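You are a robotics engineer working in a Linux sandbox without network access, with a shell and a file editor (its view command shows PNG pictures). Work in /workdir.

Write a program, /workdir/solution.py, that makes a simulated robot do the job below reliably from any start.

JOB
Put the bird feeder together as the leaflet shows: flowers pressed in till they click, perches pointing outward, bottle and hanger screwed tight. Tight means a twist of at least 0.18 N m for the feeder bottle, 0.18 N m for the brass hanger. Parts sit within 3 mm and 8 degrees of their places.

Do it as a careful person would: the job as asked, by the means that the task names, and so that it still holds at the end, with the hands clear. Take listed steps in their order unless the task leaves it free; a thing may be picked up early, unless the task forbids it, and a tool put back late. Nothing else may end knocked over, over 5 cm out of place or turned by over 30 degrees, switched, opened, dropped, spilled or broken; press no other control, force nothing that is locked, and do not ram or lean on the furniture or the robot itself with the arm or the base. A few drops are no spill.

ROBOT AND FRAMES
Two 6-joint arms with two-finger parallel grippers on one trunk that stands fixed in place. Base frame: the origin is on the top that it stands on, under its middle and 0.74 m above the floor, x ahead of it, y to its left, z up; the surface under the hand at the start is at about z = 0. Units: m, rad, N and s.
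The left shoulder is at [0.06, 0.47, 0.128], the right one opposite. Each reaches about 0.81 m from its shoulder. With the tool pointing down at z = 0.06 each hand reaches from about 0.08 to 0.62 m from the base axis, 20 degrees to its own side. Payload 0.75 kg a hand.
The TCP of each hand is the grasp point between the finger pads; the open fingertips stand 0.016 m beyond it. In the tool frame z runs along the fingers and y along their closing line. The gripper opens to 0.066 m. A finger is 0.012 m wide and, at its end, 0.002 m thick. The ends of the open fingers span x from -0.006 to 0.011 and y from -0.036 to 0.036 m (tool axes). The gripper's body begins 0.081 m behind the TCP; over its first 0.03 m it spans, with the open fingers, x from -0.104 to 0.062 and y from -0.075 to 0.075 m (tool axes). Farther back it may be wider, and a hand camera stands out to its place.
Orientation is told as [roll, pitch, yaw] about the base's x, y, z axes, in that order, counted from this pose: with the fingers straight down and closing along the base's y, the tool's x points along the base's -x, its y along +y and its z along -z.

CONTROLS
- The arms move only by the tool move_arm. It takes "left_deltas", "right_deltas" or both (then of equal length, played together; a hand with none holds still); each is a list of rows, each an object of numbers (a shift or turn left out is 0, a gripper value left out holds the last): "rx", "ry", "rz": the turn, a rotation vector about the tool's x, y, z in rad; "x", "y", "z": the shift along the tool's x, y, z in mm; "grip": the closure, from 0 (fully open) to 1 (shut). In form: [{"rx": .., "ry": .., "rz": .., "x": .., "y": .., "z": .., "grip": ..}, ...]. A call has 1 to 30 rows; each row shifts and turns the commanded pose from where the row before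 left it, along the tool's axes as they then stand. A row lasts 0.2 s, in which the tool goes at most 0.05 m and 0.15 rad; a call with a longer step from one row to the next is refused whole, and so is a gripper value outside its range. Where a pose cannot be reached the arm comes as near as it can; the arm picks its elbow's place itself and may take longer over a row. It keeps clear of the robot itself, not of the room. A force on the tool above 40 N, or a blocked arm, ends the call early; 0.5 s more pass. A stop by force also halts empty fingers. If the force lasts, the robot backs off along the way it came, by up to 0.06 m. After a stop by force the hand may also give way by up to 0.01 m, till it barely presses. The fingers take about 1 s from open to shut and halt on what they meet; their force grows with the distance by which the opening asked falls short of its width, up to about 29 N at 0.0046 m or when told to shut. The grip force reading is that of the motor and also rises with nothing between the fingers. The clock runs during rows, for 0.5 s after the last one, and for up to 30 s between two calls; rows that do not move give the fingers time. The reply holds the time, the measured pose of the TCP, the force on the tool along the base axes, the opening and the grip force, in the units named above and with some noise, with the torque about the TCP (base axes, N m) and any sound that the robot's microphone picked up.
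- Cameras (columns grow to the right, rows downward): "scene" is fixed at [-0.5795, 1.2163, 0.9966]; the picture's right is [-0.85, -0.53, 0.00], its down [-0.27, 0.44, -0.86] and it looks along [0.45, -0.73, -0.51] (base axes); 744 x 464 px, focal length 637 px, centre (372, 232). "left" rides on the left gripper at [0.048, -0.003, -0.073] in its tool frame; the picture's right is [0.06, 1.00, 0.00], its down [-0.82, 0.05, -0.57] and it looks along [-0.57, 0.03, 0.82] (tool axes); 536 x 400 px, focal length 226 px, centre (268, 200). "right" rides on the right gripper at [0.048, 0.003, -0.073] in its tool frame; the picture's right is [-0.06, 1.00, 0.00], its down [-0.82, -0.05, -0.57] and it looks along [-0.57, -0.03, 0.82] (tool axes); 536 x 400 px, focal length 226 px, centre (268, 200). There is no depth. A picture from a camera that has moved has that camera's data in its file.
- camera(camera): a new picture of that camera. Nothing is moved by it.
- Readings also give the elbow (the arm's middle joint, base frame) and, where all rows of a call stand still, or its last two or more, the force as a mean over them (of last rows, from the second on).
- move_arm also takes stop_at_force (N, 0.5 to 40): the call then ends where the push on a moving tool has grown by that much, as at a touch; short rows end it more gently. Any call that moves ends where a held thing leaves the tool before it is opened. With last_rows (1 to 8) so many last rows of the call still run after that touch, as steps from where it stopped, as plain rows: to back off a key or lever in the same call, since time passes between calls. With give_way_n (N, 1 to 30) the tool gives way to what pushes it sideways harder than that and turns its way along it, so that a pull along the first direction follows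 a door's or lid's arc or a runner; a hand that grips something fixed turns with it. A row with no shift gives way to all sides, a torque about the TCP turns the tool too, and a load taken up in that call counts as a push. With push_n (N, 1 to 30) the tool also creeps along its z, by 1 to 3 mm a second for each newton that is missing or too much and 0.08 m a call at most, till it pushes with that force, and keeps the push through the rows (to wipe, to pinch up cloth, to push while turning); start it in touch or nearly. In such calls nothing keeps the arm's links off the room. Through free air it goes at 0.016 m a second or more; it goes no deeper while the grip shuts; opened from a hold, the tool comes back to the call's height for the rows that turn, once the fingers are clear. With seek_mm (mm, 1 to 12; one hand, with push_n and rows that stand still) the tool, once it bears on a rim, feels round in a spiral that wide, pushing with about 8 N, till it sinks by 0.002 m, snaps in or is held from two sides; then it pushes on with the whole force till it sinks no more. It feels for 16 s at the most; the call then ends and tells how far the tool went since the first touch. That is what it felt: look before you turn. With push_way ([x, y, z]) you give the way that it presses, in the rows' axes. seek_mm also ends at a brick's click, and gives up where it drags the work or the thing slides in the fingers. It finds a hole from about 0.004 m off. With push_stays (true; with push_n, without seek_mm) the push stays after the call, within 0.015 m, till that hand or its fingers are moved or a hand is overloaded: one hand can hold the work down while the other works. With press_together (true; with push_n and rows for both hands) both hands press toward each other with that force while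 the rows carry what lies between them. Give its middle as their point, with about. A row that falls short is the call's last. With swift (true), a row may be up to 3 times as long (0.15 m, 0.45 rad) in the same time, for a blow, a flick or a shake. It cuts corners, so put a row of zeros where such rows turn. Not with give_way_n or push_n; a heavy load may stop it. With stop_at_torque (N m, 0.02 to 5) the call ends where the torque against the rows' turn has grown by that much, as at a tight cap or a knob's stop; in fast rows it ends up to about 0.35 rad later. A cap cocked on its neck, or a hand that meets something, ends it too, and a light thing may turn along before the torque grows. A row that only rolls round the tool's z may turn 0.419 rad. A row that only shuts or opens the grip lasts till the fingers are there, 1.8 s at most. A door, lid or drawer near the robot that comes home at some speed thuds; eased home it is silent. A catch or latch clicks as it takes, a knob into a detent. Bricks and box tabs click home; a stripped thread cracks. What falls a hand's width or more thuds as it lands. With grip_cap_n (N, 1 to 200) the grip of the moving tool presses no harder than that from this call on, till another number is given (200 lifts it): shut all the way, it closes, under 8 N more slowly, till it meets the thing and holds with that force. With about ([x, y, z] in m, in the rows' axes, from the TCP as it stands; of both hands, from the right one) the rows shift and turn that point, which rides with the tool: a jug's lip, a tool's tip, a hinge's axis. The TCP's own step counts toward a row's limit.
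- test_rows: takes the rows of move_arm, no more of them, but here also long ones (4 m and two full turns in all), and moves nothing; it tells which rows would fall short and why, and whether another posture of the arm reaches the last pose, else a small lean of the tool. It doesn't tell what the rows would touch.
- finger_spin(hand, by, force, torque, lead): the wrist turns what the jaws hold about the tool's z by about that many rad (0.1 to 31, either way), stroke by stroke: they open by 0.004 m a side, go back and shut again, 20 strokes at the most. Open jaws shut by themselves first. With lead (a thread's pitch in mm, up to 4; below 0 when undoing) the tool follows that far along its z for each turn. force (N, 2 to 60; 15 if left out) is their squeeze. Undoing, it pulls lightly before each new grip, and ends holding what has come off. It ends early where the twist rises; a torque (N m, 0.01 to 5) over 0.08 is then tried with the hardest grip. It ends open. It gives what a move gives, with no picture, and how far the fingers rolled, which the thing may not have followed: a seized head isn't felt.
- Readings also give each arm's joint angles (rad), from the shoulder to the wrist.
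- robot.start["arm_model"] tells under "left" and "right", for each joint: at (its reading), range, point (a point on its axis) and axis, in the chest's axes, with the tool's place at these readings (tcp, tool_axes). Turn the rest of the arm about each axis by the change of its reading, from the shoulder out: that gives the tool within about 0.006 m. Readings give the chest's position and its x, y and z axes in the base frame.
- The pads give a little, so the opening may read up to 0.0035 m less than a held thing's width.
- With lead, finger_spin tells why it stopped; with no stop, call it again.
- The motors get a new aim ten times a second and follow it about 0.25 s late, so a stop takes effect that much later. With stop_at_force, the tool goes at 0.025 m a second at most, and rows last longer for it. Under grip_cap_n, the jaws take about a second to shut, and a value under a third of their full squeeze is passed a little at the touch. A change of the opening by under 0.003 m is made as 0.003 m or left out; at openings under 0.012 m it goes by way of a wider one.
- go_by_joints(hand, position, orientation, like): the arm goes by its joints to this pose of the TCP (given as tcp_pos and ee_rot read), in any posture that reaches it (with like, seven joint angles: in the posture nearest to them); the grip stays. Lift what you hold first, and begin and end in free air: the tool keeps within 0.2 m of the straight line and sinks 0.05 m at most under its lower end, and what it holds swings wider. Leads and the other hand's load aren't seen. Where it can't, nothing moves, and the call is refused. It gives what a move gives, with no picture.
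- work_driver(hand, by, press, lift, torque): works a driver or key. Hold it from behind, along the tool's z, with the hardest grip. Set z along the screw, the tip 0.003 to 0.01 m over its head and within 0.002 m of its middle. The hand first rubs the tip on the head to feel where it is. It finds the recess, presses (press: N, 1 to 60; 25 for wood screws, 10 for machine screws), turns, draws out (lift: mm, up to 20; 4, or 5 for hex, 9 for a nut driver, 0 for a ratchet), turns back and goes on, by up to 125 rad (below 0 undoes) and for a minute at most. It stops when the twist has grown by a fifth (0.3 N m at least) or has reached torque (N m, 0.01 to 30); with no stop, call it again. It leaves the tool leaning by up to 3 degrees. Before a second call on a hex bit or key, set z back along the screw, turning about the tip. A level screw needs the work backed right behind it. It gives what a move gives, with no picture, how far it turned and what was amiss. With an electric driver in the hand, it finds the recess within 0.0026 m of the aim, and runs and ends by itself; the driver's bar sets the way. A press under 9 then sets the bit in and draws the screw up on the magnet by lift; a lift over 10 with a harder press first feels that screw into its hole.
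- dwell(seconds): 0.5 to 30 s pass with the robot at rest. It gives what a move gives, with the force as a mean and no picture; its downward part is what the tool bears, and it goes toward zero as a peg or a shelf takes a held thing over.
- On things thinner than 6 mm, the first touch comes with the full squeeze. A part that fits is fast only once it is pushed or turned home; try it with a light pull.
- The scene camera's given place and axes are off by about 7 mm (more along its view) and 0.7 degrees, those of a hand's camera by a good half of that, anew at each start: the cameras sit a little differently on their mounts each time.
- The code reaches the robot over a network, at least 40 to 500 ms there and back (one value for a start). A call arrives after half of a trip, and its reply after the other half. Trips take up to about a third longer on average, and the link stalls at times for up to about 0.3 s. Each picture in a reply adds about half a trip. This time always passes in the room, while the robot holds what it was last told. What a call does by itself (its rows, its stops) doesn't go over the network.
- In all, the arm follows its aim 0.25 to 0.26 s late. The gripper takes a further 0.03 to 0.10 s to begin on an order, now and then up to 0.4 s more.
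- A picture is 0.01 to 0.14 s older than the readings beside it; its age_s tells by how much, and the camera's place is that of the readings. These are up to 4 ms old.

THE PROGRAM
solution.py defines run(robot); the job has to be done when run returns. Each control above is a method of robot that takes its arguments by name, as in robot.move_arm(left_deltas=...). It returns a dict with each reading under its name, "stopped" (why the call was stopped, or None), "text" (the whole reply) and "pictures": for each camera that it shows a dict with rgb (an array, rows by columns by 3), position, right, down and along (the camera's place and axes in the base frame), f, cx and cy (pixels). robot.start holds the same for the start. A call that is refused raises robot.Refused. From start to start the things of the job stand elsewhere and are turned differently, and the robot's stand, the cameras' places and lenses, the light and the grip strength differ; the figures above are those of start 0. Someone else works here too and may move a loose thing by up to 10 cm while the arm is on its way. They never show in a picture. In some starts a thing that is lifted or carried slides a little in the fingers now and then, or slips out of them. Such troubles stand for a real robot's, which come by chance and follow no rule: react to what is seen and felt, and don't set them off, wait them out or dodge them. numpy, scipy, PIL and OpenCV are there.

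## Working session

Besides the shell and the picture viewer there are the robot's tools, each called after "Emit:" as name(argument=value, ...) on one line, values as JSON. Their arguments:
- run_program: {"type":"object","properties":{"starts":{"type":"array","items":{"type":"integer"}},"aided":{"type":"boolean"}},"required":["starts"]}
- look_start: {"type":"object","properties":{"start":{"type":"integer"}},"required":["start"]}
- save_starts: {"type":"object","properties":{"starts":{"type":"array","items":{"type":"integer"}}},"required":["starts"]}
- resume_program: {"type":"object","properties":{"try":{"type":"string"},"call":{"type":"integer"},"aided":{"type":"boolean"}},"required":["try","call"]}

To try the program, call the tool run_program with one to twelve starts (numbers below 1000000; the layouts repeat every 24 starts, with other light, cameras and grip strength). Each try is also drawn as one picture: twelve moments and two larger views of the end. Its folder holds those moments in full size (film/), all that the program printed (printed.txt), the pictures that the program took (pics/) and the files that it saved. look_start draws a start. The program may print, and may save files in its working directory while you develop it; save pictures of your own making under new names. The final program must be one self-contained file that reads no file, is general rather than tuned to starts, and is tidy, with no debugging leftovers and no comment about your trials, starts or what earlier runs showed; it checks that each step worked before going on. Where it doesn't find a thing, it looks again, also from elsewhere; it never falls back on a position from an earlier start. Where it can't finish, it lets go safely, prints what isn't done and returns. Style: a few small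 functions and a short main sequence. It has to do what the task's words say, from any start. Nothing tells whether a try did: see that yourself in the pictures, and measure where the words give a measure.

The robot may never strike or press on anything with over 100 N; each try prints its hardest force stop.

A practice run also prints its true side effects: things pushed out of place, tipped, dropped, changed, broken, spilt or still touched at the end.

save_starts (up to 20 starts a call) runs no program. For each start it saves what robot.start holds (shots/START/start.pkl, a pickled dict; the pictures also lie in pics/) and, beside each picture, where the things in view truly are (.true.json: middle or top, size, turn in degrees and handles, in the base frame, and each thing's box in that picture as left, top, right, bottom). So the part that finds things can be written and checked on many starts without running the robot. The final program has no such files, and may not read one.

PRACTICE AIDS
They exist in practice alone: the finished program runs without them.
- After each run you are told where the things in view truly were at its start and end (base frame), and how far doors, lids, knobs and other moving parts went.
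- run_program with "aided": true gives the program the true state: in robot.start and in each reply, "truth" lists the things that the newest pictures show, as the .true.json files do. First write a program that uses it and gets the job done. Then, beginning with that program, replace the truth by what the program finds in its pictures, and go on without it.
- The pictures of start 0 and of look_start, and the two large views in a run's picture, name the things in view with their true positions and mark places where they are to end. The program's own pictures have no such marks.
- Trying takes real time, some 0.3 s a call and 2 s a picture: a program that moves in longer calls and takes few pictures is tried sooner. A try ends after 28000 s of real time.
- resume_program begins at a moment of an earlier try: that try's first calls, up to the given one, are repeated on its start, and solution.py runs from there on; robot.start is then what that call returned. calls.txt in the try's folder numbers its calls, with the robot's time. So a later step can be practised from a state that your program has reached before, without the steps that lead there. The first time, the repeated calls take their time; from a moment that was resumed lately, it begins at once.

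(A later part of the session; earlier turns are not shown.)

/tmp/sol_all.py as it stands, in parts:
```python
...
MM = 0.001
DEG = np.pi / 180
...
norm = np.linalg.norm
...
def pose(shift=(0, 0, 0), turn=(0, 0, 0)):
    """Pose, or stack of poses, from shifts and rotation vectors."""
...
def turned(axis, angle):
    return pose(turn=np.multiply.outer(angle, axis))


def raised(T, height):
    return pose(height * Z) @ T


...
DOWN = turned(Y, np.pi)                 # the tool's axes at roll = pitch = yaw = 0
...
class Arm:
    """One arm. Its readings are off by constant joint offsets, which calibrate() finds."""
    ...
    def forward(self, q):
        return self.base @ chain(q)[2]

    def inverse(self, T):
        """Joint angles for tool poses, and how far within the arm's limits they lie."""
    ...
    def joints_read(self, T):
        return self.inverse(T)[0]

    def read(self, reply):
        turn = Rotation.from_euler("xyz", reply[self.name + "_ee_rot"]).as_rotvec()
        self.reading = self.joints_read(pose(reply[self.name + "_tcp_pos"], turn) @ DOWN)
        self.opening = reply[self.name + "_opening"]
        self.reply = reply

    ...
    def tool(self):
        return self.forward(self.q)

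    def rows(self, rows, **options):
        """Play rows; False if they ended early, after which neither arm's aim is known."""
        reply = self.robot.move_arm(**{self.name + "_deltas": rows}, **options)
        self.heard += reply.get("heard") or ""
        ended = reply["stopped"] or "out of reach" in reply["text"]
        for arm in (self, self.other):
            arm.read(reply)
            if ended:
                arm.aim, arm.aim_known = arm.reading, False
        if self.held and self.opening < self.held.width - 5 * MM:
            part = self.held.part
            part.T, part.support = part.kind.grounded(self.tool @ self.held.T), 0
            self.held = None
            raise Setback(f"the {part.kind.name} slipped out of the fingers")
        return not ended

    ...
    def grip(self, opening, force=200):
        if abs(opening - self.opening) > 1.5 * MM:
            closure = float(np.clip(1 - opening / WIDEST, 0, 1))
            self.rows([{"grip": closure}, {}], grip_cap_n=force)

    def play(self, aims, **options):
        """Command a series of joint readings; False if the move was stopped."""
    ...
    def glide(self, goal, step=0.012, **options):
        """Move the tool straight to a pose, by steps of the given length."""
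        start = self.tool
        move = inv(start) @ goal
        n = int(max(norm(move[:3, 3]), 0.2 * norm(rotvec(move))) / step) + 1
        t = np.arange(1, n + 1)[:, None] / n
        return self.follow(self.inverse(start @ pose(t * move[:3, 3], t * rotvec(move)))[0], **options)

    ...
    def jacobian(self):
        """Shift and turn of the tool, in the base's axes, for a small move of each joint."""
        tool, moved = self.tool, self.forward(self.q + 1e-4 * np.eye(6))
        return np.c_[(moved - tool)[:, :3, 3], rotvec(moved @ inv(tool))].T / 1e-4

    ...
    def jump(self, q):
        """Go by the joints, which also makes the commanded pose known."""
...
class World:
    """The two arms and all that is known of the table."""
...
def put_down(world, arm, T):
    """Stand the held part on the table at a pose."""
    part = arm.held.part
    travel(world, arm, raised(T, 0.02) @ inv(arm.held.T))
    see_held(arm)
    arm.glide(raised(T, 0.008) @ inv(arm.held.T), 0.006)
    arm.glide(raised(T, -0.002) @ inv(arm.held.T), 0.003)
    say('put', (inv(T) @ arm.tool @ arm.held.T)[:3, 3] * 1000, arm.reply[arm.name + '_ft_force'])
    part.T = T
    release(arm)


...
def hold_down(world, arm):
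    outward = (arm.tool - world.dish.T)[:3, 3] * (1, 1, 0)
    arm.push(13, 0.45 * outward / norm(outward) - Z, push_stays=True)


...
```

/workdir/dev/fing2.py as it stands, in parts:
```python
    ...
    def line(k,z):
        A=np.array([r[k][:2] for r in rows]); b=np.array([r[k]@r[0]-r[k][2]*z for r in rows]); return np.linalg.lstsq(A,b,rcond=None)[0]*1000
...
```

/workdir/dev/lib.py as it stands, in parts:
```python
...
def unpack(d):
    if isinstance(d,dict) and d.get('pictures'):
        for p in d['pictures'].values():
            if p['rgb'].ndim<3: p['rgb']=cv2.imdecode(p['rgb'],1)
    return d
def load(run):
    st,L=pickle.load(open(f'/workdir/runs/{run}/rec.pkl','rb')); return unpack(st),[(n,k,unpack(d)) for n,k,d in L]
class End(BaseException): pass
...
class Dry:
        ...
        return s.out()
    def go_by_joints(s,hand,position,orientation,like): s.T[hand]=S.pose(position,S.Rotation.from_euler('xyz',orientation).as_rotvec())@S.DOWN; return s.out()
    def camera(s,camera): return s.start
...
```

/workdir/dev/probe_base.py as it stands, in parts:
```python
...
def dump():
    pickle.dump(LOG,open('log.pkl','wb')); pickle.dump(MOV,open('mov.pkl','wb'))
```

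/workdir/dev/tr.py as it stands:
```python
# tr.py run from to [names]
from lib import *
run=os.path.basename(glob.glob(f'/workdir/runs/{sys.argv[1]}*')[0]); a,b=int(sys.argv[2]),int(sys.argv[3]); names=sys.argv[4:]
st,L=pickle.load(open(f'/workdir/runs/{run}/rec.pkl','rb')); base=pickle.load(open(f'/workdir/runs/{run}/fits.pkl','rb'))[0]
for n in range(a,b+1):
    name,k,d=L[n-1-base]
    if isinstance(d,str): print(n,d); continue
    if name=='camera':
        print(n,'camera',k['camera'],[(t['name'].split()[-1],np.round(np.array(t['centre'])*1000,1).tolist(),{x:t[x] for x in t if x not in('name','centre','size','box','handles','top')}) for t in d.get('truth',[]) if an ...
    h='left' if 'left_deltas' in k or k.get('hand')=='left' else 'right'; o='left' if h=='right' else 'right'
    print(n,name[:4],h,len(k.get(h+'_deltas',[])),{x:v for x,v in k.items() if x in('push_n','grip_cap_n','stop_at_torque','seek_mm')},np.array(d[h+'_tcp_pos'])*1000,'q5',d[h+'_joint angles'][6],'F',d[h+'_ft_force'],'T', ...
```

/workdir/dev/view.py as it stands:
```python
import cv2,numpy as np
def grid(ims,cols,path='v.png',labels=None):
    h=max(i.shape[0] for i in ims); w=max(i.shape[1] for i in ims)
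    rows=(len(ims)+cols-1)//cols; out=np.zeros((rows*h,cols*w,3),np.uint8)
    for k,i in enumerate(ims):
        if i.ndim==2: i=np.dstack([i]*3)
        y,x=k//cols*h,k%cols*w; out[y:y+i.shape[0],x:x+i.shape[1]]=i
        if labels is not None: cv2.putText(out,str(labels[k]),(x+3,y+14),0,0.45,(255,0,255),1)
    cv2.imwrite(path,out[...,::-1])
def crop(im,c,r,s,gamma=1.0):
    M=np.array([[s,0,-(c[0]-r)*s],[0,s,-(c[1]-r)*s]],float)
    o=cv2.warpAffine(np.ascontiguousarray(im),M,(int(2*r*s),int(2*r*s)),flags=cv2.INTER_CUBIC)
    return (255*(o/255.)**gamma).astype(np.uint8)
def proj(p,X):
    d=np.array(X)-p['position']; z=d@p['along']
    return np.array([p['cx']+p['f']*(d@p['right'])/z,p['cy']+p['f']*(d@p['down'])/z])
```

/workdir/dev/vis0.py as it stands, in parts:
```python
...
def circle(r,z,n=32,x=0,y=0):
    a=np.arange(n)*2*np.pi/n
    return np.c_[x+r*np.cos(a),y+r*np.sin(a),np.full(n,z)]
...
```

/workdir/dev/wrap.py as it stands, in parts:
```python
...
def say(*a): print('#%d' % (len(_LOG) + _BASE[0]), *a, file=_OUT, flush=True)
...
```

```bash
cd /workdir && cut -c1-200 runs/020_start34/out.txt | grep -v "TEXT move_arm the\|STOP move_arm stopped in row 5" | head -90; echo; cut -c1-220 runs/020_start28/out.txt | grep -v "TEXT move_arm the\|STOP move_arm stopped in row 5" | sed -n '/flower2/,$p' | head -100
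```

```text
#56 site [220. -10.   0.] []
#58 move dish [319.73 -54.17  22.2 ] right -> [220. -10.   0.]
#65 pick dish right miss [-0.69 -0.31  0.11] q 0.87 open 0.0313 32.9
#68 held dish [-1.17 -0.64  3.43] [ 0.08  0.15 -0.3 ] q 0.79 388 389 open 0.0313
#70 put [-1.78 -1.07  0.74] [-2.8, -6.3, 1.4]
#72 site [220. -10.   0.] []
#75 CHECKPOINT flower0 75
#78 plan flower [387.82 274.1   12.87] 0 left tilts 15 15 0 [261.42  13.36  26.57]
#86 pick flower left miss [-1.23 -0.16  0.86] q 0.61 open 0.0263 32.8
#90 held flower [-0.36 -0.71 -0.93] [-0.    0.05 -0.51] q 0.63 52 52 open 0.0263
#90 dish [ 0.72  1.09 -0.62] [-0.5  -0.1   0.01] 0.87 321
#91 lined [ 0.17  0.44 -0.46]
#92 lower 0.004 [-0.74  0.31  6.85] [-0.5, 5.0, 1.7]
#93    TEXT move_arm heard: snap
#96 in place flower [-0.35  0.01  0.95] [-0.04 -0.3  -0.02] 0.64 52 colour 0.92 dish 0.82
#96 CHECKPOINT flower1 96
#100 plan flower [105.11  74.9   12.29] 0 left tilts 15 15 0 [195.02  30.71  25.73]
#106 pick flower left miss [-0.64 -0.16  0.11] q 0.64 open 0.0266 32.9
#109 held flower [ 0.04 -0.75  0.27] [-0.    0.07 -0.1 ] q 0.57 46 51 open 0.0266
#109 dish [-0.49 -0.1   0.06] [ 0.05 -0.4   0.11] 0.85 263
#112 lined [-0.12  0.14  0.94]
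#113 lower 0.004 [ 0.95 -0.22  5.52] [2.8, -10.2, 3.3]
#114    TEXT move_arm heard: snap
#117 in place flower [ 0.19 -0.18  0.28] [-0.22  0.18 -0.17] 0.65 54 colour 0.92 dish 0.81
#117 CHECKPOINT flower2 117
#121 plan flower [ 82.78 212.55  12.32] 0 left tilts 15 15 0 [175.41 -38.38  25.66]
#128 pick flower left miss [-1.   -0.56 -0.67] q 0.65 open 0.0263 33.0
#132 held flower [-0.14 -0.8   0.24] [ 0.02  0.03 -0.2 ] q 0.68 56 54 open 0.0263
#132 dish [ 0.47 -0.19 -0.43] [-0.22  0.28 -0.11] 0.81 306
#134 lined [ 0.8   0.28 -0.3 ]
#135 lower 0.004 [-0.62 -1.03  6.26] [3.1, -10.8, 7.6]
#137 held flower [-0.18  0.66 -2.95] [ 0.   -0.01 -0.14] q 0.1 8 8 open 0.0263
#137 over [-24.13  -4.35 -16.87] [-2.43  5.5   2.51] 0.72
#139 held flower [0.04 0.37 0.35] [-0.01  0.    0.13] q 0.08 7 7 open 0.0263
#139 over [-33.85  -6.41 -21.51] [-3.75  9.91 -6.69] 0.39
#142 in place flower [0. 0. 0.] [-0.  0.  0.] 0.0 0 colour 0.0 dish 0.56
#146 in place flower [0. 0. 0.] [-0. -0. -0.] 0.0 0 colour 0.0 dish 0.69
#148 in place flower [0. 0. 0.] [ 0.  0. -0.] 0.0 0 colour 0.0 dish 0.68
#150 in place flower [-0.  0.  0.] [ 0. -0. -0.] 0.0 0 colour 0.0 dish 0.72
#150 SETBACK the flower did not stay in its place
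#156 plan flower [162.93 -78.12  13.09] 180 right tilts 45 50 None [ 142.45 -155.     12.53]
#162 pick flower right miss [ 0.45 -1.43  0.72] q 0.51 open 0.0263 32.9
#165 held flower [-2.26 -0.63  1.29] [0.15 2.91 0.23] q 0.51 23 30 open 0.0263
#167 put [-0.75 -1.2  -1.31] [-0.2, -1.0, 1.7]
#172 plan flower [ 143.6  -156.88    9.75] 57 right tilts 27 30 1 [241.54 -41.77  26.63]
#180 pick flower right miss [-0.64  0.96 -0.91] q 0.6 open 0.0266 32.7
#184 held flower [-0.28 -0.37 -1.66] [-0.01 -0.   -0.14] q 0.59 50 49 open 0.0266
#184 dish [-0.22  0.11 -0.01] [-0.15 -0.15  0.01] 0.81 212
#189 lined [ 0.63 -0.24  0.94]
#190 lower 0.004 [ 1.45 -0.25  6.1 ] [0.1, 4.4, 3.2]
#191    TEXT move_arm heard: snap
#194 in place flower [ 0.16 -0.01  0.44] [-0.05 -0.27 -0.14] 0.65 54 colour 0.9 dish 0.75
#194 CHECKPOINT flower3 194
#199 plan flower [338.31 310.72  12.73] 0 left tilts 15 15 0 [177.22 -12.2   26.91]
#205 pick flower left miss [-0.34 -0.27 -1.19] q 0.62 open 0.0266 33.2
#209 held flower [-0.16 -0.71 -1.27] [0.01 0.03 0.01] q 0.59 47 49 open 0.0266
#209 dish [ 0.38 -0.07 -1.39] [-0.   -0.23 -0.  ] 0.76 327
#212 lined [-0.37  0.07  0.43]
#213 lower 0.004 [-1.61 -0.58  7.16] [2.2, -5.0, 4.6]
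#215 held flower [-0.57  0.3  -0.35] [ 0.16 -1.27  0.27] q 0.38 25 30 open 0.0263
#215 over [-11.74  -1.61   2.04] [-1.92  0.61  6.1 ] 0.76
#217 held flower [-0.1   0.1  -1.55] [ 0.   -0.   -0.06] q 0.09 7 8 open 0.0263
#217 over [-24.03  -2.22 -18.67] [-2.78  3.14  5.74] 0.37
#218 STOP move_arm stopped in row 1 (left hand): the force on the tool passed its limit at 40 N (the readings are from after the stop); the commanded pose is now the measured one
#220 in place flower [-0.  0.  0.] [ 0.  0. -0.] 0.0 0 colour 0.0 dish 0.65
#224 in place flower [0. 0. 0.] [-0. -0.  0.] 0.0 0 colour 0.0 dish 0.7
#226 in place flower [ 0. -0.  0.] [-0.  0. -0.] 0.0 0 colour 0.0 dish 0.7
#228 in place flower [0. 0. 0.] [-0.  0. -0.] 0.0 0 colour 0.0 dish 0.68
#228 SETBACK the flower did not stay in its place
#258 SETBACK there is no way to move the flower
#263 SETBACK there is no way to move the flower
#267 SETBACK there is no way to move the flower
#272 SETBACK there is no way to move the flower
#278 SETBACK there is no way to move the flower
#284 SETBACK there is no way to move the flower
#284 TROUBLE there were too many setbacks

#126 CHECKPOINT flower2 126
#130 plan flower [438.41 194.29  13.05] 180 left tilts 45 50 None [438.77 179.22  12.53]
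#136 pick flower left miss [-0.53 -0.82 -1.29] q 0.53 open 0.0265 33.3
#139 held flower [-0.39  0.5   1.99] [-0.   -0.01 -0.26] q 0.52 27 29 open 0.0263
#141 put [-0.03 -1.13 -0.85] [2.2, -4.0, 1.3]
#146 plan flower [441.48 175.82   9.76] 57 left tilts 27 30 1 [192.47  18.47  26.03]
#152 pick flower left miss [ 0.26  0.27 -0.33] q 0.67 open 0.0265 33.3
#156 held flower [ 0.02  0.16 -0.61] [ 0.   -0.   -0.04] q 0.63 47 47 open 0.0265
#156 dish [ 0.01  0.88 -0.32] [-0.1  -0.16  0.07] 0.82 218
#157 lined [ 0.06  0.03 -0.53]
#158 lower 0.004 [ 0.03 -0.24  7.28] [-1.6, 2.9, 3.1]
#159    TEXT move_arm heard: snap
#162 in place flower [-0.12 -0.05 -0.43] [-0.18 -0.16  0.15] 0.7 55 colour 0.9 dish 0.79
#162 CHECKPOINT flower3 162
#166 plan flower [530.15 361.68  13.09] 0 left tilts 15 15 0 [207.66 -52.13  25.81]
#172 pick flower left miss [-0.01 -0.26  0.78] q 0.64 open 0.0263 32.9
#176 held flower [-0.03  0.17 -1.44] [0.01 0.03 0.05] q 0.61 45 44 open 0.0263
#176 dish [ 0.35 -0.79  0.26] [-0.2  -0.12 -0.01] 0.82 240
#181 lined [ 0.62  0.22 -0.94]
#182 lower 0.004 [ 0.25 -0.    6.73] [3.6, -7.1, 4.2]
#183    TEXT move_arm heard: snap
#186 in place flower [-0.22  0.04  0.87] [-0.05 -0.18 -0.07] 0.64 50 colour 0.93 dish 0.79
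#186 CHECKPOINT perch0 186
#191 plan perch [ 142.98 -277.58   22.31] 90 right tilts 15 15 None [ 129.6 -290.     7.7]
#199 pick perch right miss [-0.85  0.85 -1.36] q 0.8 open 0.0148 33.1
#202 held perch [7.59 0.84 1.29] [ 0.28  6.09 -0.06] q 0.46 1 24 open 0.0148
#204 put [ 0.92  2.05 -0.95] [1.2, -1.8, 12.3]
#209 plan perch [ 489.9  -185.3     7.98] 25 right tilts 25 0 1 [301.4  -52.96  11.49]
#215 pick perch right miss [-1.23  1.58 -0.36] q 0.83 open 0.0148 33.6
#218 held perch [-0.03  0.77 -1.23] [-0.01 -0.12 -0.58] q 0.68 55 54 open 0.0148
#218 dish [-0.28 -0.26  0.3 ] [-0.07 -0.07 -0.2 ] 0.72 169
#221 lined [0.42 0.3  0.09]
#222 lower 0.006999999999999999 [-0.07  0.48  9.6 ] [-1.2, -0.8, -0.4]
#224 held perch [ 0.07  0.1  -0.07] [ 0.01 -0.09  0.31] q 0.65 53 53 open 0.0148
#224 over [-0.76  0.4   0.33] [ 1.44 -1.07 -5.15] 0.5
#227 in place perch [-0.11  0.04 -0.01] [-0.11 -0.28 -4.83] 0.74 84 colour 0.69 dish 0.67
#227 CHECKPOINT perch1 227
#231 plan perch [ 444.39 -406.64    8.45] 25 right tilts 25 0 2 [160.14  21.68  11.95]
#238 pick perch right miss [ 1.   -1.   -0.89] q 0.72 open 0.0148 33.3
#241 held perch [0.14 0.88 1.05] [-0.01 -0.11 -0.13] q 0.72 55 56 open 0.0148
#241 dish [-0.44  0.48 -0.15] [0.29 0.06 0.08] 0.72 180
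#243 lined [-0.03 -0.58 -0.22]
#244 lower 0.006999999999999999 [ 0.11 -0.29  9.76] [-1.9, -9.4, -1.7]
#246 held perch [ 0.12  0.03 -0.06] [ 0.   -0.08  0.1 ] q 0.69 52 52 open 0.0148
#246 over [-0.45  0.36  5.59] [-2.07 -0.96  6.74] 0.39
#248 held perch [-0.07  0.03  0.94] [-0.03  0.2   0.99] q 0.59 46 51 open 0.0148
#248 over [-0.88 -1.9  -4.16] [-2.94 -0.41  0.3 ] 0.39
#251 in place perch [ 0.18  0.21 -0.8 ] [0.31 2.59 0.22] 0.63 70 colour 0.66 dish 0.7
#251 CHECKPOINT perch2 251
#255 plan perch [ 112.48 -287.35   22.32] 91 right tilts 14 15 None [ 452.3  -137.64    7.7 ]
#260 STOP move_arm stopped in row 3 (right hand): the force on the tool passed its limit at 47 N (the readings are from after the stop); the commanded pose is now the measured one
#261 STOP move_arm stopped in row 2 (right hand): the force on the tool passed its limit at 65 N (the readings are from after the stop); the commanded pose is now the measured one
#262 STOP move_arm stopped in row 2 (right hand): the force on the tool passed its limit at 51 N (the readings are from after the stop); the commanded pose is now the measured one
#263 STOP move_arm stopped in row 2 (right hand): the force on the tool passed its limit at 50 N (the readings are from after the stop); the commanded pose is now the measured one
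#264 STOP move_arm stopped in row 4 (right hand): the force on the tool passed its limit at 61 N (the readings are from after the stop); the commanded pose is now the measured one
#267 pick perch right miss [-0.11  0.09 -4.29] q 0.82 open 0.0148 33.0
#271 held perch [2.13 0.83 0.18] [0.18 1.99 0.7 ] q 0.1 1 4 open 0.0148
#273 put [-0.64  1.17  0.65] [2.1, -0.1, 1.6]
#278 plan perch [ 440.39 -113.98   22.16] 91 left tilts 46 45 1 [273.05  48.18  11.82]
#283 SETBACK the perch is not where it was
#289 SETBACK there is no way to move the perch
#299 SETBACK there is no way to move the perch
#303 SETBACK there is no way to move the perch
#309 SETBACK there is no way to move the perch
#317 SETBACK there is no way to move the perch
#321 SETBACK there is no way to move the perch
#321 TROUBLE there were too many setbacks
```

```bash
cd /workdir && python dev/show.py 020_start31 192 197 199 202 206 217 n=3 f=0 s=1; cd dev; python tr.py 020_start31 188 202 flower dish | cut -c1-900; grep -n "^#19[5-9]" ../runs/020_start31/out.txt
```

```text
188 move left 2 {'grip_cap_n': 200} [222.3 374.4  31.3] q5 0.021 F [-1.1, 2.8, -1.1] T [0.0, 0.15, 0.03] op 0.0265 | [ 307.6 -466.2  297.7] [-0.2, -0.1, 0.1] -0.03
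189 move left 6 {} [223.3 374.1  46.1] q5 0.017 F [0.9, -0.5, -1.3] T [0.03, 0.18, 0.02] op 0.0265 | [ 307.6 -466.2  297.7] [0.9, 0.6, 0.5] -0.03
190 move left 30 {} [194.6 -36.7 107.2] q5 -2.402 F [-2.7, 18.0, -1.5] T [0.22, 0.2, 0.09] op 0.0265 | [ 307.6 -466.2  297.7] [-0.3, 0.6, -0.7] -0.02
191 move left 6 {} [187.6 -46.9  79.5] q5 -2.447 F [0.6, -5.5, 0.6] T [0.24, -0.01, 0.03] op 0.0265 | [ 307.6 -466.2  297.7] [0.2, 0.3, 0.0] -0.03
192 camera left [('dish', [236.0, -22.0, 22.0], {'yaw': -59.0, 'tilt': 0, 'foot_top_z': [0.0, 0.044]}), ('flower', [211.0, 21.0, 39.0], {'yaw': -179.0, 'tilt': 1, 'foot_top_z': [0.026, 0.052]}), ('flower', [195.0, -48.0, 58.0], {'yaw': 120.0, 'tilt': 1, 'foot_top_z': [0.045, 0.071]}), ('flower', [280.0, 3.0, 39.0], {'yaw': -138.0, 'tilt': 3, 'foot_top_z': [0.025, 0.053]}), ('flower', [262.0, -65.0, 39.0], {'yaw': -114.0, 'tilt': 3, 'foot_top_z': [0.026, 0.052]}), ('holder', [280.0, 160.0, 8.0], {'yaw': -90.0, 'tilt': 0, 'foot_top_z': [0.0, 0.016]})]
193 move left 5 {} [186.4 -46.2  71.9] q5 -2.442 F [0.5, 1.6, -1.8] T [-0.2, -0.03, -0.08] op 0.0265 | [ 307.6 -466.2  297.7] [-0.1, 0.8, 0.5] -0.01
194 move left 4 {} [186.2 -46.6  72.8] q5 -2.442 F [0.4, -6.4, -1.4] T [-0.08, -0.02, 0.02] op 0.0265 | [ 307.6 -466.2  297.7] [-0.1, -0.6, 0.2] -0.01
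195 move left 8 {} [186.6 -47.3  65.5] q5 -2.438 F [-0.2, 1.5, -0.2] T [-0.31, -0.15, -0.11] op 0.0265 | [ 307.6 -466.2  297.7] [0.5, -0.1, -0.2] -0.01
196 move left 5 {'push_n': 25, 'seek_mm': 4} [194.6 -54.3  46. ] q5 -2.442 F [-0.2, 4.0, -1.2] T [-0.25, 0.06, -0.05] op 0.0261 | [ 307.6 -466.2  297.8] [-0.3, -0.3, 0.0] -0.03
197 camera left [('dish', [231.0, -19.0, 22.0], {'yaw': -64.0, 'tilt': 0, 'foot_top_z': [0.0, 0.044]}), ('flower', [209.0, 26.0, 39.0], {'yaw': 176.0, 'tilt': 1, 'foot_top_z': [0.026, 0.051]}), ('flower', [195.0, -49.0, 39.0], {'yaw': 27.0, 'tilt': 94, 'foot_top_z': [0.021, 0.056]}), ('flower', [276.0, 3.0, 39.0], {'yaw': -142.0, 'tilt': 3, 'foot_top_z': [0.026, 0.052]}), ('flower', [253.0, -64.0, 39.0], {'yaw': -119.0, 'tilt': 3, 'foot_top_z': [0.026, 0.052]}), ('holder', [280.0, 160.0, 8.0], {'yaw': -90.0, 'tilt': 0, 'foot_top_z': [0.0, 0.016]})]
198 move left 8 {'push_n': 30} [201.3 -64.1  42.3] q5 -2.428 F [1.3, -0.1, 24.1] T [0.5, 0.09, 0.15] op 0.0261 | [ 307.6 -466.2  297.8] [-0.5, 0.7, -0.5] 0.02
199 camera left [('dish', [230.0, -20.0, 22.0], {'yaw': -63.0, 'tilt': 0, 'foot_top_z': [0.0, 0.044]}), ('flower', [208.0, 24.0, 39.0], {'yaw': 177.0, 'tilt': 1, 'foot_top_z': [0.026, 0.051]}), ('flower', [204.0, -60.0, 42.0], {'yaw': -26.0, 'tilt': 128, 'foot_top_z': [0.022, 0.063]}), ('flower', [275.0, 2.0, 39.0], {'yaw': -142.0, 'tilt': 3, 'foot_top_z': [0.026, 0.052]}), ('flower', [253.0, -65.0, 39.0], {'yaw': -118.0, 'tilt': 3, 'foot_top_z': [0.026, 0.052]}), ('holder', [280.0, 160.0, 8.0], {'yaw': -90.0, 'tilt': 0, 'foot_top_z': [0.0, 0.016]})]
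200 move left 2 {'grip_cap_n': 200} [200.4 -64.9  42.6] q5 -2.426 F [-0.4, 2.4, 0.4] T [-0.3, 0.06, -0.05] op 0.0382 | [ 307.6 -466.2  297.8] [-0.3, -0.8, -0.5] 0.0
201 move left 7 {} [188.3 -49.2  58.7] q5 -2.382 F [1.8, -6.1, 0.8] T [-0.13, 0.06, 0.0] op 0.0382 | [ 307.6 -466.2  297.8] [0.2, 0.1, -0.5] 0.01
202 camera left [('dish', [229.0, -19.0, 22.0], {'yaw': -64.0, 'tilt': 0, 'foot_top_z': [0.0, 0.044]}), ('flower', [207.0, 26.0, 39.0], {'yaw': 176.0, 'tilt': 1, 'foot_top_z': [0.026, 0.051]}), ('flower', [213.0, -70.0, 37.0], {'yaw': -33.0, 'tilt': 180, 'foot_top_z': [0.024, 0.049]}), ('flower', [275.0, 3.0, 39.0], {'yaw': -142.0, 'tilt': 3, 'foot_top_z': [0.026, 0.052]}), ('flower', [252.0, -64.0, 39.0], {'yaw': -118.0, 'tilt': 3, 'foot_top_z': [0.026, 0.052]}), ('holder', [280.0, 160.0, 8.0], {'yaw': -90.0, 'tilt': 0, 'foot_top_z': [0.0, 0.016]})]
56:#195 lower 0.004 [-0.98 -0.07  5.42] [-0.2, 1.5, -0.2]
57:#196    TEXT move_arm the left tool went since the first touch: [0.0076, -0.0067, -0.0193]
58:#196 STOP move_arm stopped in row 5 (left hand): it sank and bears again, or is held from two sides; the commanded pose is now the measured one
59:#197 held flower [-0.25  0.05 -3.73] [ 0.   -0.01 -0.01] q 0.14 11 10 open 0.0261
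60:#197 over [-20.26  -2.11 -13.73] [ 0.15 -1.21  5.55] 0.58
61:#199 held flower [-3.48 -0.22 -2.32] [ 0.04 -1.79  0.02] q 0.17 12 14 open 0.0261
62:#199 over [-33.01  -0.75 -17.3 ] [1.82 2.45 4.81] 0.64
```

View /workdir/v.png

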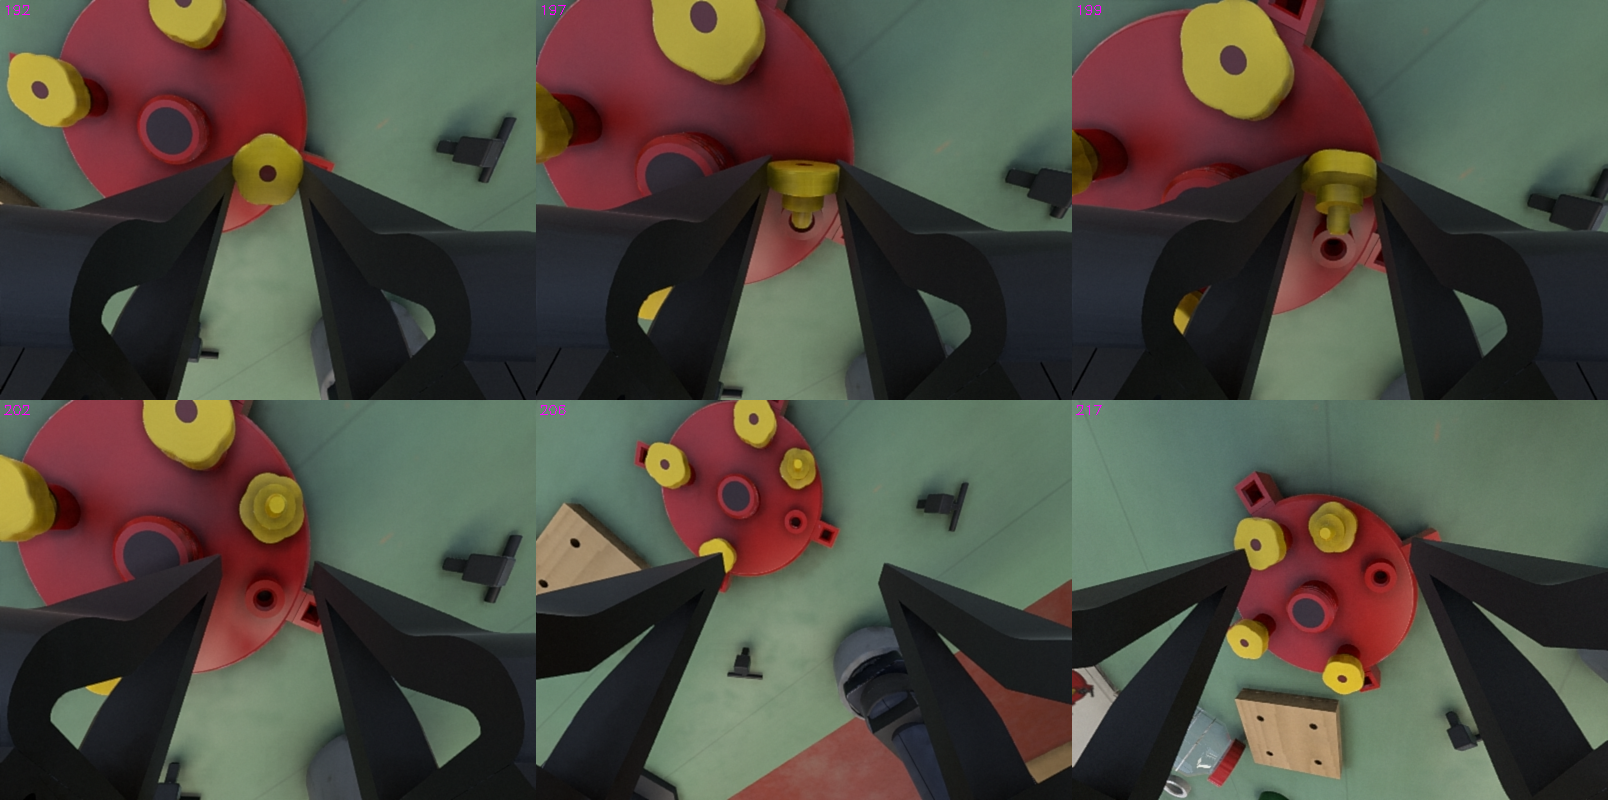

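```bash
cd /workdir/dev && cat > stiff.py <<'EOF'
from lib import *; from sol import *
import re
rows=[]; 
for run in sorted(glob.glob('/workdir/runs/01[48]_*')+glob.glob('/workdir/runs/020_*')):
    st,L=pickle.load(open(run+'/rec.pkl','rb')); unpack(st)
    class R: start=st
    arms={h:Arm(R,h) for h in('left','right')}; aim={}; prev=st
    for i,(n,k,d) in enumerate(L):
        if n=='camera' or isinstance(d,str): continue
        h='left' if 'left_deltas' in k or k.get('hand')=='left' else 'right'; a=arms[h]; T0=a.tool; a.read(d)
        if n=='go_by_joints': aim[h]=pose(k['position'],Rotation.from_euler('xyz',k['orientation']).as_rotvec())@DOWN
        elif n=='move_arm' and h in aim:
            for r in k[h+'_deltas']: aim[h]=aim[h]@pose(np.array([r.get(x,0) for x in 'xyz'])/1000,[r.get('r'+x,0) for x in 'xyz'])
        if d['stopped'] or 'out of reach' in d['text']: aim={}
        if 'push_n' in k:
            aim.pop(h,None)
            if k['push_n']>=10 and 'push_stays' not in k:
                rad=T0[:3,3]-a.base[:3,3]; rad[2]=0; R_=norm(rad); rad/=R_; tan=np.cross(Z,rad); dd=(a.tool-T0)[:3,3]*1000; xx=T0[:3,0]*(1,1,0); xx/=norm(xx)
                print(run[-10:],i+1,h[0],k['push_n'],k.get('seek_mm',0),'R %d'%(R_*1000),'lean(r,t)',np.round([T0[:3,2]@rad,T0[:3,2]@tan],2),'drift(r,t,z)',np.round([dd@rad,dd@tan,dd[2]],1),'along x %.1f'%(dd@xx),d.get('heard'),'dt %.1f'%(d['t']-prev['t']))
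        elif h in aim:
            J=a.jacobian(); W=np.r_[d[h+'_ft_force'],d[h+'_torque']]; rows.append(np.r_[a.joints_read(aim[h])-a.reading,J.T@W,a.reading])
        prev=d
rows=np.array(rows); np.save('/tmp/stiff.npy',rows); print(len(rows))
import matplotlib; matplotlib.use('Agg'); import matplotlib.pyplot as plt
f,ax=plt.subplots(2,3,figsize=(13,8))
for j,x in enumerate(ax.ravel()):
    x.plot(rows[:,j]*1000,rows[:,6+j],'.',ms=2); x.set_title(f'j{j}'); x.set_xlim(-45,30); x.grid()
plt.savefig('/workdir/v.png',dpi=85)
EOF
python stiff.py
```

```text
014_start0 163 l 25 4 R 467 lean(r,t) [-0.2  -0.07] drift(r,t,z) [-2.3 -2.8 -6.1] along x 2.3 None dt 17.0
014_start0 189 l 25 4 R 503 lean(r,t) [-0.14  0.12] drift(r,t,z) [ 2.7 -1.3 -5.7] along x -2.7 snap dt 4.6
014_start0 212 l 25 4 R 520 lean(r,t) [ 0.01 -0.06] drift(r,t,z) [ 3.6 -1.6 -7. ] along x 2.7 snap dt 6.7
014_start0 240 r 25 4 R 469 lean(r,t) [-0.1  -0.48] drift(r,t,z) [ -2.8  -0.5 -11.7] along x 1.3 snap dt 6.9
014_start0 267 r 12 4 R 430 lean(r,t) [ 0.02 -0.01] drift(r,t,z) [  0.7  -0.9 -10.3] along x 1.1 None dt 6.1
014_start0 290 r 12 4 R 447 lean(r,t) [0.03 0.02] drift(r,t,z) [ -0.5   0.3 -12. ] along x 0.0 None dt 6.3
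014_start0 315 r 12 4 R 543 lean(r,t) [ 0.03 -0.01] drift(r,t,z) [  4.7   1.4 -12.9] along x -4.2 None dt 3.9
018_start1 136 l 25 4 R 490 lean(r,t) [-0.19 -0.07] drift(r,t,z) [ 1.9  0.2 -6.6] along x -1.8 snap dt 4.1
018_start1 160 r 25 4 R 447 lean(r,t) [-0.29 -0.02] drift(r,t,z) [ 1.   0.5 -6.7] along x -1.0 snap dt 6.9
018_start1 184 l 25 4 R 524 lean(r,t) [0.26 0.16] drift(r,t,z) [ 4.7  0.7 -7.7] along x 4.5 snap dt 4.7
018_start2 94 l 25 4 R 482 lean(r,t) [-0.22 -0.14] drift(r,t,z) [ 0.7  0.2 -5.8] along x -0.7 snap dt 5.5
018_start2 121 r 25 4 R 487 lean(r,t) [-0.15 -0.1 ] drift(r,t,z) [ 3.   0.4 -5.2] along x -2.6 snap dt 5.7
018_start2 144 l 25 4 R 477 lean(r,t) [-0.26 -0.05] drift(r,t,z) [ 0.5 -0.2 -5.8] along x -0.4 snap dt 4.6
018_start2 200 l 25 4 R 535 lean(r,t) [ 0.21 -0.13] drift(r,t,z) [  2.1   0.  -10.6] along x 1.8 snap dt 8.3
018_start2 222 r 10 0 R 506 lean(r,t) [0.   0.02] drift(r,t,z) [ 4.1  0.4 -8.2] along x -1.5 None dt 2.4
018_start2 243 r 10 0 R 481 lean(r,t) [0.   0.02] drift(r,t,z) [  2.7  -0.7 -10.9] along x -0.7 None dt 2.5
018_start2 269 l 10 0 R 460 lean(r,t) [-0.01  0.  ] drift(r,t,z) [ 0.1  0.5 -0.4] along x -0.3 None dt 2.4
018_start2 271 l 10 4 R 460 lean(r,t) [-0.  0.] drift(r,t,z) [ -1.8  -2.5 -11.2] along x 0.9 None dt 7.1
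018_start2 295 r 10 0 R 410 lean(r,t) [0.   0.02] drift(r,t,z) [ 1.6 -0.  -9.2] along x -1.6 None dt 2.4
018_start4 101 l 25 4 R 482 lean(r,t) [-0.22 -0.1 ] drift(r,t,z) [-0.8  0.  -8.7] along x 0.6 snap dt 4.9
018_start4 125 l 25 4 R 544 lean(r,t) [ 0.17 -0.12] drift(r,t,z) [ 0.6  0.7 -9. ] along x 0.0 snap dt 9.0
20_start28 100 l 25 4 R 482 lean(r,t) [-0.25  0.15] drift(r,t,z) [ 2.2  0.1 -5.5] along x -2.0 snap dt 6.0
20_start28 123 l 25 4 R 540 lean(r,t) [ 0.17 -0.12] drift(r,t,z) [ 2.6 -0.8 -6.5] along x 2.5 snap dt 6.5
20_start28 159 l 25 4 R 469 lean(r,t) [-0.22 -0.43] drift(r,t,z) [ 0.4 -0.  -7.5] along x -0.1 snap dt 4.0
20_start28 183 l 25 4 R 534 lean(r,t) [ 0.19 -0.11] drift(r,t,z) [ 5.8 -3.6 -7.4] along x 6.8 snap dt 3.6
20_start28 223 r 10 0 R 479 lean(r,t) [-0. -0.] drift(r,t,z) [  3.6  -0.7 -10.3] along x -0.7 None dt 2.3
20_start28 245 r 10 0 R 501 lean(r,t) [ 0.01 -0.01] drift(r,t,z) [ 4.   2.8 -4.2] along x -3.7 None dt 2.2
20_start28 247 r 10 4 R 505 lean(r,t) [ 0.03 -0.01] drift(r,t,z) [-5.2 -2.7 -8.8] along x 3.8 None dt 17.5
20_start31 131 l 25 4 R 478 lean(r,t) [-0.23  0.02] drift(r,t,z) [ 2.6  0.2 -6.2] along x -2.6 snap dt 3.9
20_start31 152 l 25 4 R 510 lean(r,t) [0.23 0.15] drift(r,t,z) [ 1.7  1.  -8. ] along x 1.9 snap dt 5.1
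20_start31 173 l 25 4 R 568 lean(r,t) [0.16 0.12] drift(r,t,z) [ 4.8  2.4 -7.3] along x 5.2 snap dt 4.3
20_start31 196 l 25 4 R 532 lean(r,t) [0.24 0.13] drift(r,t,z) [  8.7   6.1 -19.5] along x 10.6 None dt 17.7
20_start31 198 l 30 0 R 541 lean(r,t) [0.21 0.12] drift(r,t,z) [11.2  4.1 -3.7] along x 11.5 None dt 3.2
20_start31 250 r 25 4 R 455 lean(r,t) [-0.13  0.71] drift(r,t,z) [ 2.1  0.  -7.4] along x -0.7 snap dt 4.6
20_start31 273 l 10 0 R 534 lean(r,t) [0.01 0.01] drift(r,t,z) [  3.4  -1.  -10.7] along x -1.9 None dt 2.5
20_start31 298 r 10 0 R 443 lean(r,t) [-0.04 -0.09] drift(r,t,z) [ 1.6 -0.6 -8.6] along x 0.2 None dt 2.5
20_start31 324 r 10 0 R 538 lean(r,t) [0.04 0.04] drift(r,t,z) [  3.2   0.6 -10.7] along x -2.4 None dt 2.6
20_start31 348 r 10 0 R 556 lean(r,t) [0.02 0.05] drift(r,t,z) [ 2.4  0.2 -9.5] along x -2.0 None dt 2.5
20_start34 93 l 25 4 R 489 lean(r,t) [0.21 0.15] drift(r,t,z) [ 4.   0.8 -7.4] along x 3.7 snap dt 6.9
20_start34 114 l 25 4 R 464 lean(r,t) [-0.26  0.  ] drift(r,t,z) [ 0.7 -0.1 -5.8] along x -0.7 snap dt 4.6
20_start34 136 l 25 4 R 513 lean(r,t) [ 0.22 -0.13] drift(r,t,z) [  8.7  -1.5 -23.9] along x 8.3 None dt 20.0
20_start34 138 l 30 0 R 522 lean(r,t) [ 0.32 -0.14] drift(r,t,z) [13.8 -2.1 -4.3] along x 13.0 None dt 2.6
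20_start34 191 r 25 4 R 466 lean(r,t) [-0.15 -0.5 ] drift(r,t,z) [ 1.9 -0.6 -6.6] along x -0.0 snap dt 4.6
20_start34 214 l 25 4 R 490 lean(r,t) [ 0.2  -0.17] drift(r,t,z) [-3.1 -2.3 -5.4] along x -1.0 None dt 17.4
20_start34 216 l 30 0 R 487 lean(r,t) [ 0.24 -0.16] drift(r,t,z) [  8.3  -8.4 -17.8] along x 11.7 None dt 2.6
1871Traceback (most recent call last):
  File "/workdir/dev/stiff.py", line 24, in <module>
    import matplotlib; matplotlib.use('Agg'); import matplotlib.pyplot as plt
    ^^^^^^^^^^^^^^^^^
ModuleNotFoundError: No module named 'matplotlib'
```

```bash
cd /workdir/dev && python - <<'EOF'
import numpy as np,cv2
r=np.load('/tmp/stiff.npy'); im=np.full((800,1200,3),255,np.uint8)
for j in range(6):
    x=r[:,j]*1000; y=r[:,6+j]; ox,oy=j%3*400,j//3*400; sy=np.percentile(abs(y),99.5)
    for a,b in zip(x,y): cv2.circle(im,(int(ox+230+np.clip(a,-55,40)*4),int(oy+200-np.clip(b/sy,-1.1,1.1)*170)),1,(0,0,0),-1)
    cv2.putText(im,f'j{j} y+-{sy:.2f} x -55..40 mrad',(ox+10,oy+20),0,.5,(0,0,255)); cv2.line(im,(ox+230,oy),(ox+230,oy+400),(255,0,0)); cv2.line(im,(ox,oy+200),(ox+400,oy+200),(255,0,0))
    m=abs(x)<60; print(j,np.polyfit(x[m],y[m],1), np.corrcoef(x[m],y[m])[0,1])
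cv2.imwrite('/workdir/v.png',im)
EOF
```

```text
0 [-0.02644559 -0.03582701] -0.12385353273371728
1 [-0.03047989 -0.17568512] -0.1963640926397511
2 [-0.15491861 -0.83525604] -0.3404617531271941
3 [-0.017567    0.00679658] -0.2132537919319176
4 [-0.02891569 -0.12809406] -0.07688674959866884
5 [-0.00210805 -0.00015663] -0.21901146309021427
```

View /workdir/v.png

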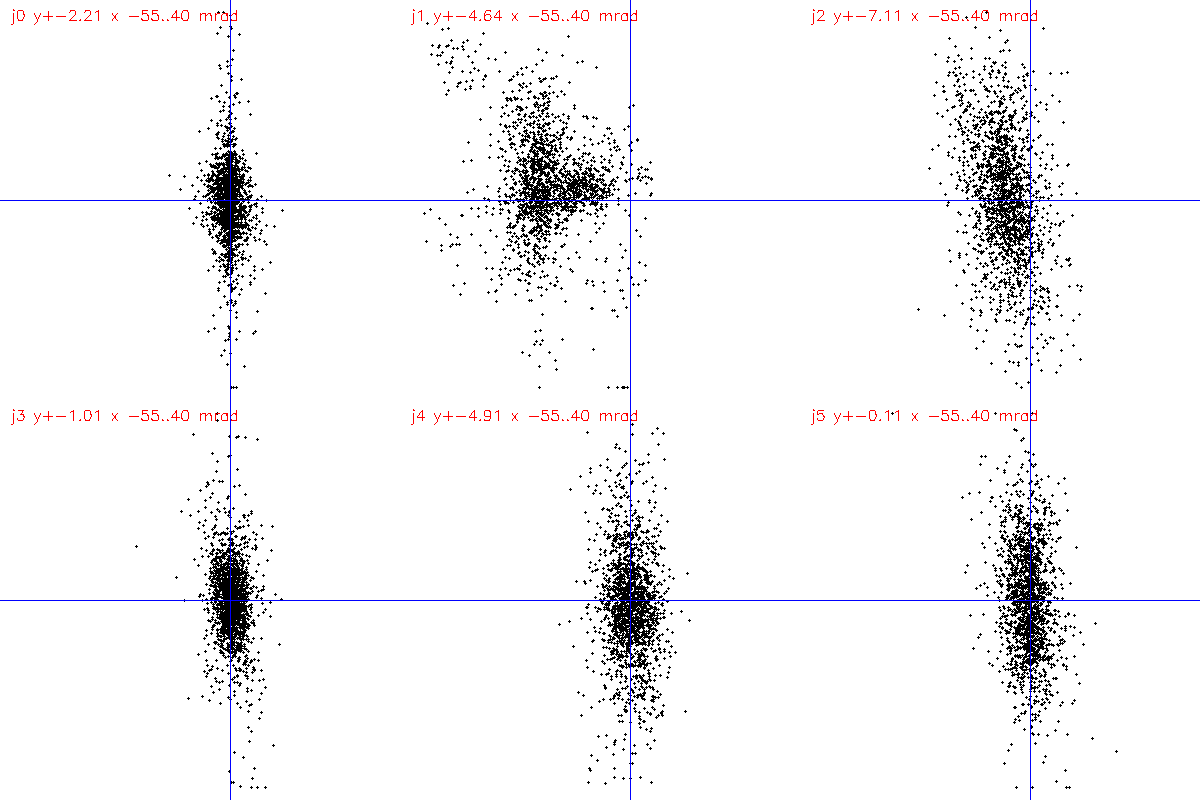

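```bash
cd /workdir && python - <<'EOF'
import sys; sys.path.insert(0,'dev')
from lib import *
for t in truth(0): print(t['name'],t['centre'])
EOF
cat > dev/pk.py <<'EOF'
def probe(robot):
    w = World(robot); log = []
    truth = [np.array(t['centre']) for t in robot.start['truth']]
    for arm in w.arms: arm.jump(arm.inverse(arm.home)[0])
    arm = w.arms[1]; arm.grip(0, 200)
    spot = np.array(SPOT); rad = (spot - arm.base[:3, 3]) * (1, 1, 0); rad /= norm(rad); tan = np.cross(Z, rad)
    az = np.arctan2(rad[1], rad[0])
    for axis, lean in ((tan, 0), (tan, -35), (rad, 35), (tan, 15)):
        T = pose(spot, axis * lean * DEG) @ turned(Z, az) @ DOWN @ pose(-0.0164 * Z)
        arm.jump(arm.inverse(raised(T, 0.08))[0]); arm.glide(raised(T, 0.02)); arm.glide(raised(T, 0.008), 0.003)
        def rec(tag):
            r = arm.reply; log.append((tag, arm.aim.copy(), arm.reading.copy(), np.r_[r['right_ft_force'], r['right_torque']], arm.jacobian()))
            say(tag, (arm.forward(arm.aim) - arm.tool)[:3, 3] * 1000, arm.tool[:3, 3] * 1000, (arm.aim - arm.reading) * 1000, r['right_ft_force'], r['right_torque'])
        for i in range(16):
            if not arm.play([arm.joints_read(raised(arm.forward(arm.aim), -0.003))] * 2): break
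            rec(lean)
            if arm.reply['right_ft_force'][2] > 24 and arm.forward(arm.aim)[2, 3] < arm.tool[2, 3] - 0.002 : break
        if arm.aim_known and lean == 0:
            A = arm.forward(arm.aim)
            for d in (tan * 4, tan * 8, -tan * 8, tan * 0, rad * 6, -rad * 6):
                arm.play([arm.joints_read(pose(d * MM) @ A)] * 2); rec('side')
        arm.jump(arm.inverse(raised(arm.tool, 0.08))[0])
    _pk.dump(log, open('k.pkl', 'wb'))
EOF
```

```text
feeder dish [0.391, -0.032, 0.022]
black perch [0.173, -0.101, 0.008]
black perch [0.284, -0.468, 0.008]
black perch [0.497, -0.359, 0.008]
white seal [0.378, 0.235, 0.005]
green ant moat [0.401, 0.117, 0.011]
yellow flower [0.218, 0.056, 0.013]
yellow flower [0.251, -0.002, 0.013]
yellow flower [0.324, 0.301, 0.013]
yellow flower [0.263, 0.15, 0.013]
feeder bottle [0.41, 0.36, 0.029]
brass hanger [0.494, -0.238, 0.009]
perch holder [0.33, -0.235, 0.009]
flower holder [0.207, 0.198, 0.008]
leaflet [0.698, 0.086, 0.133]
```

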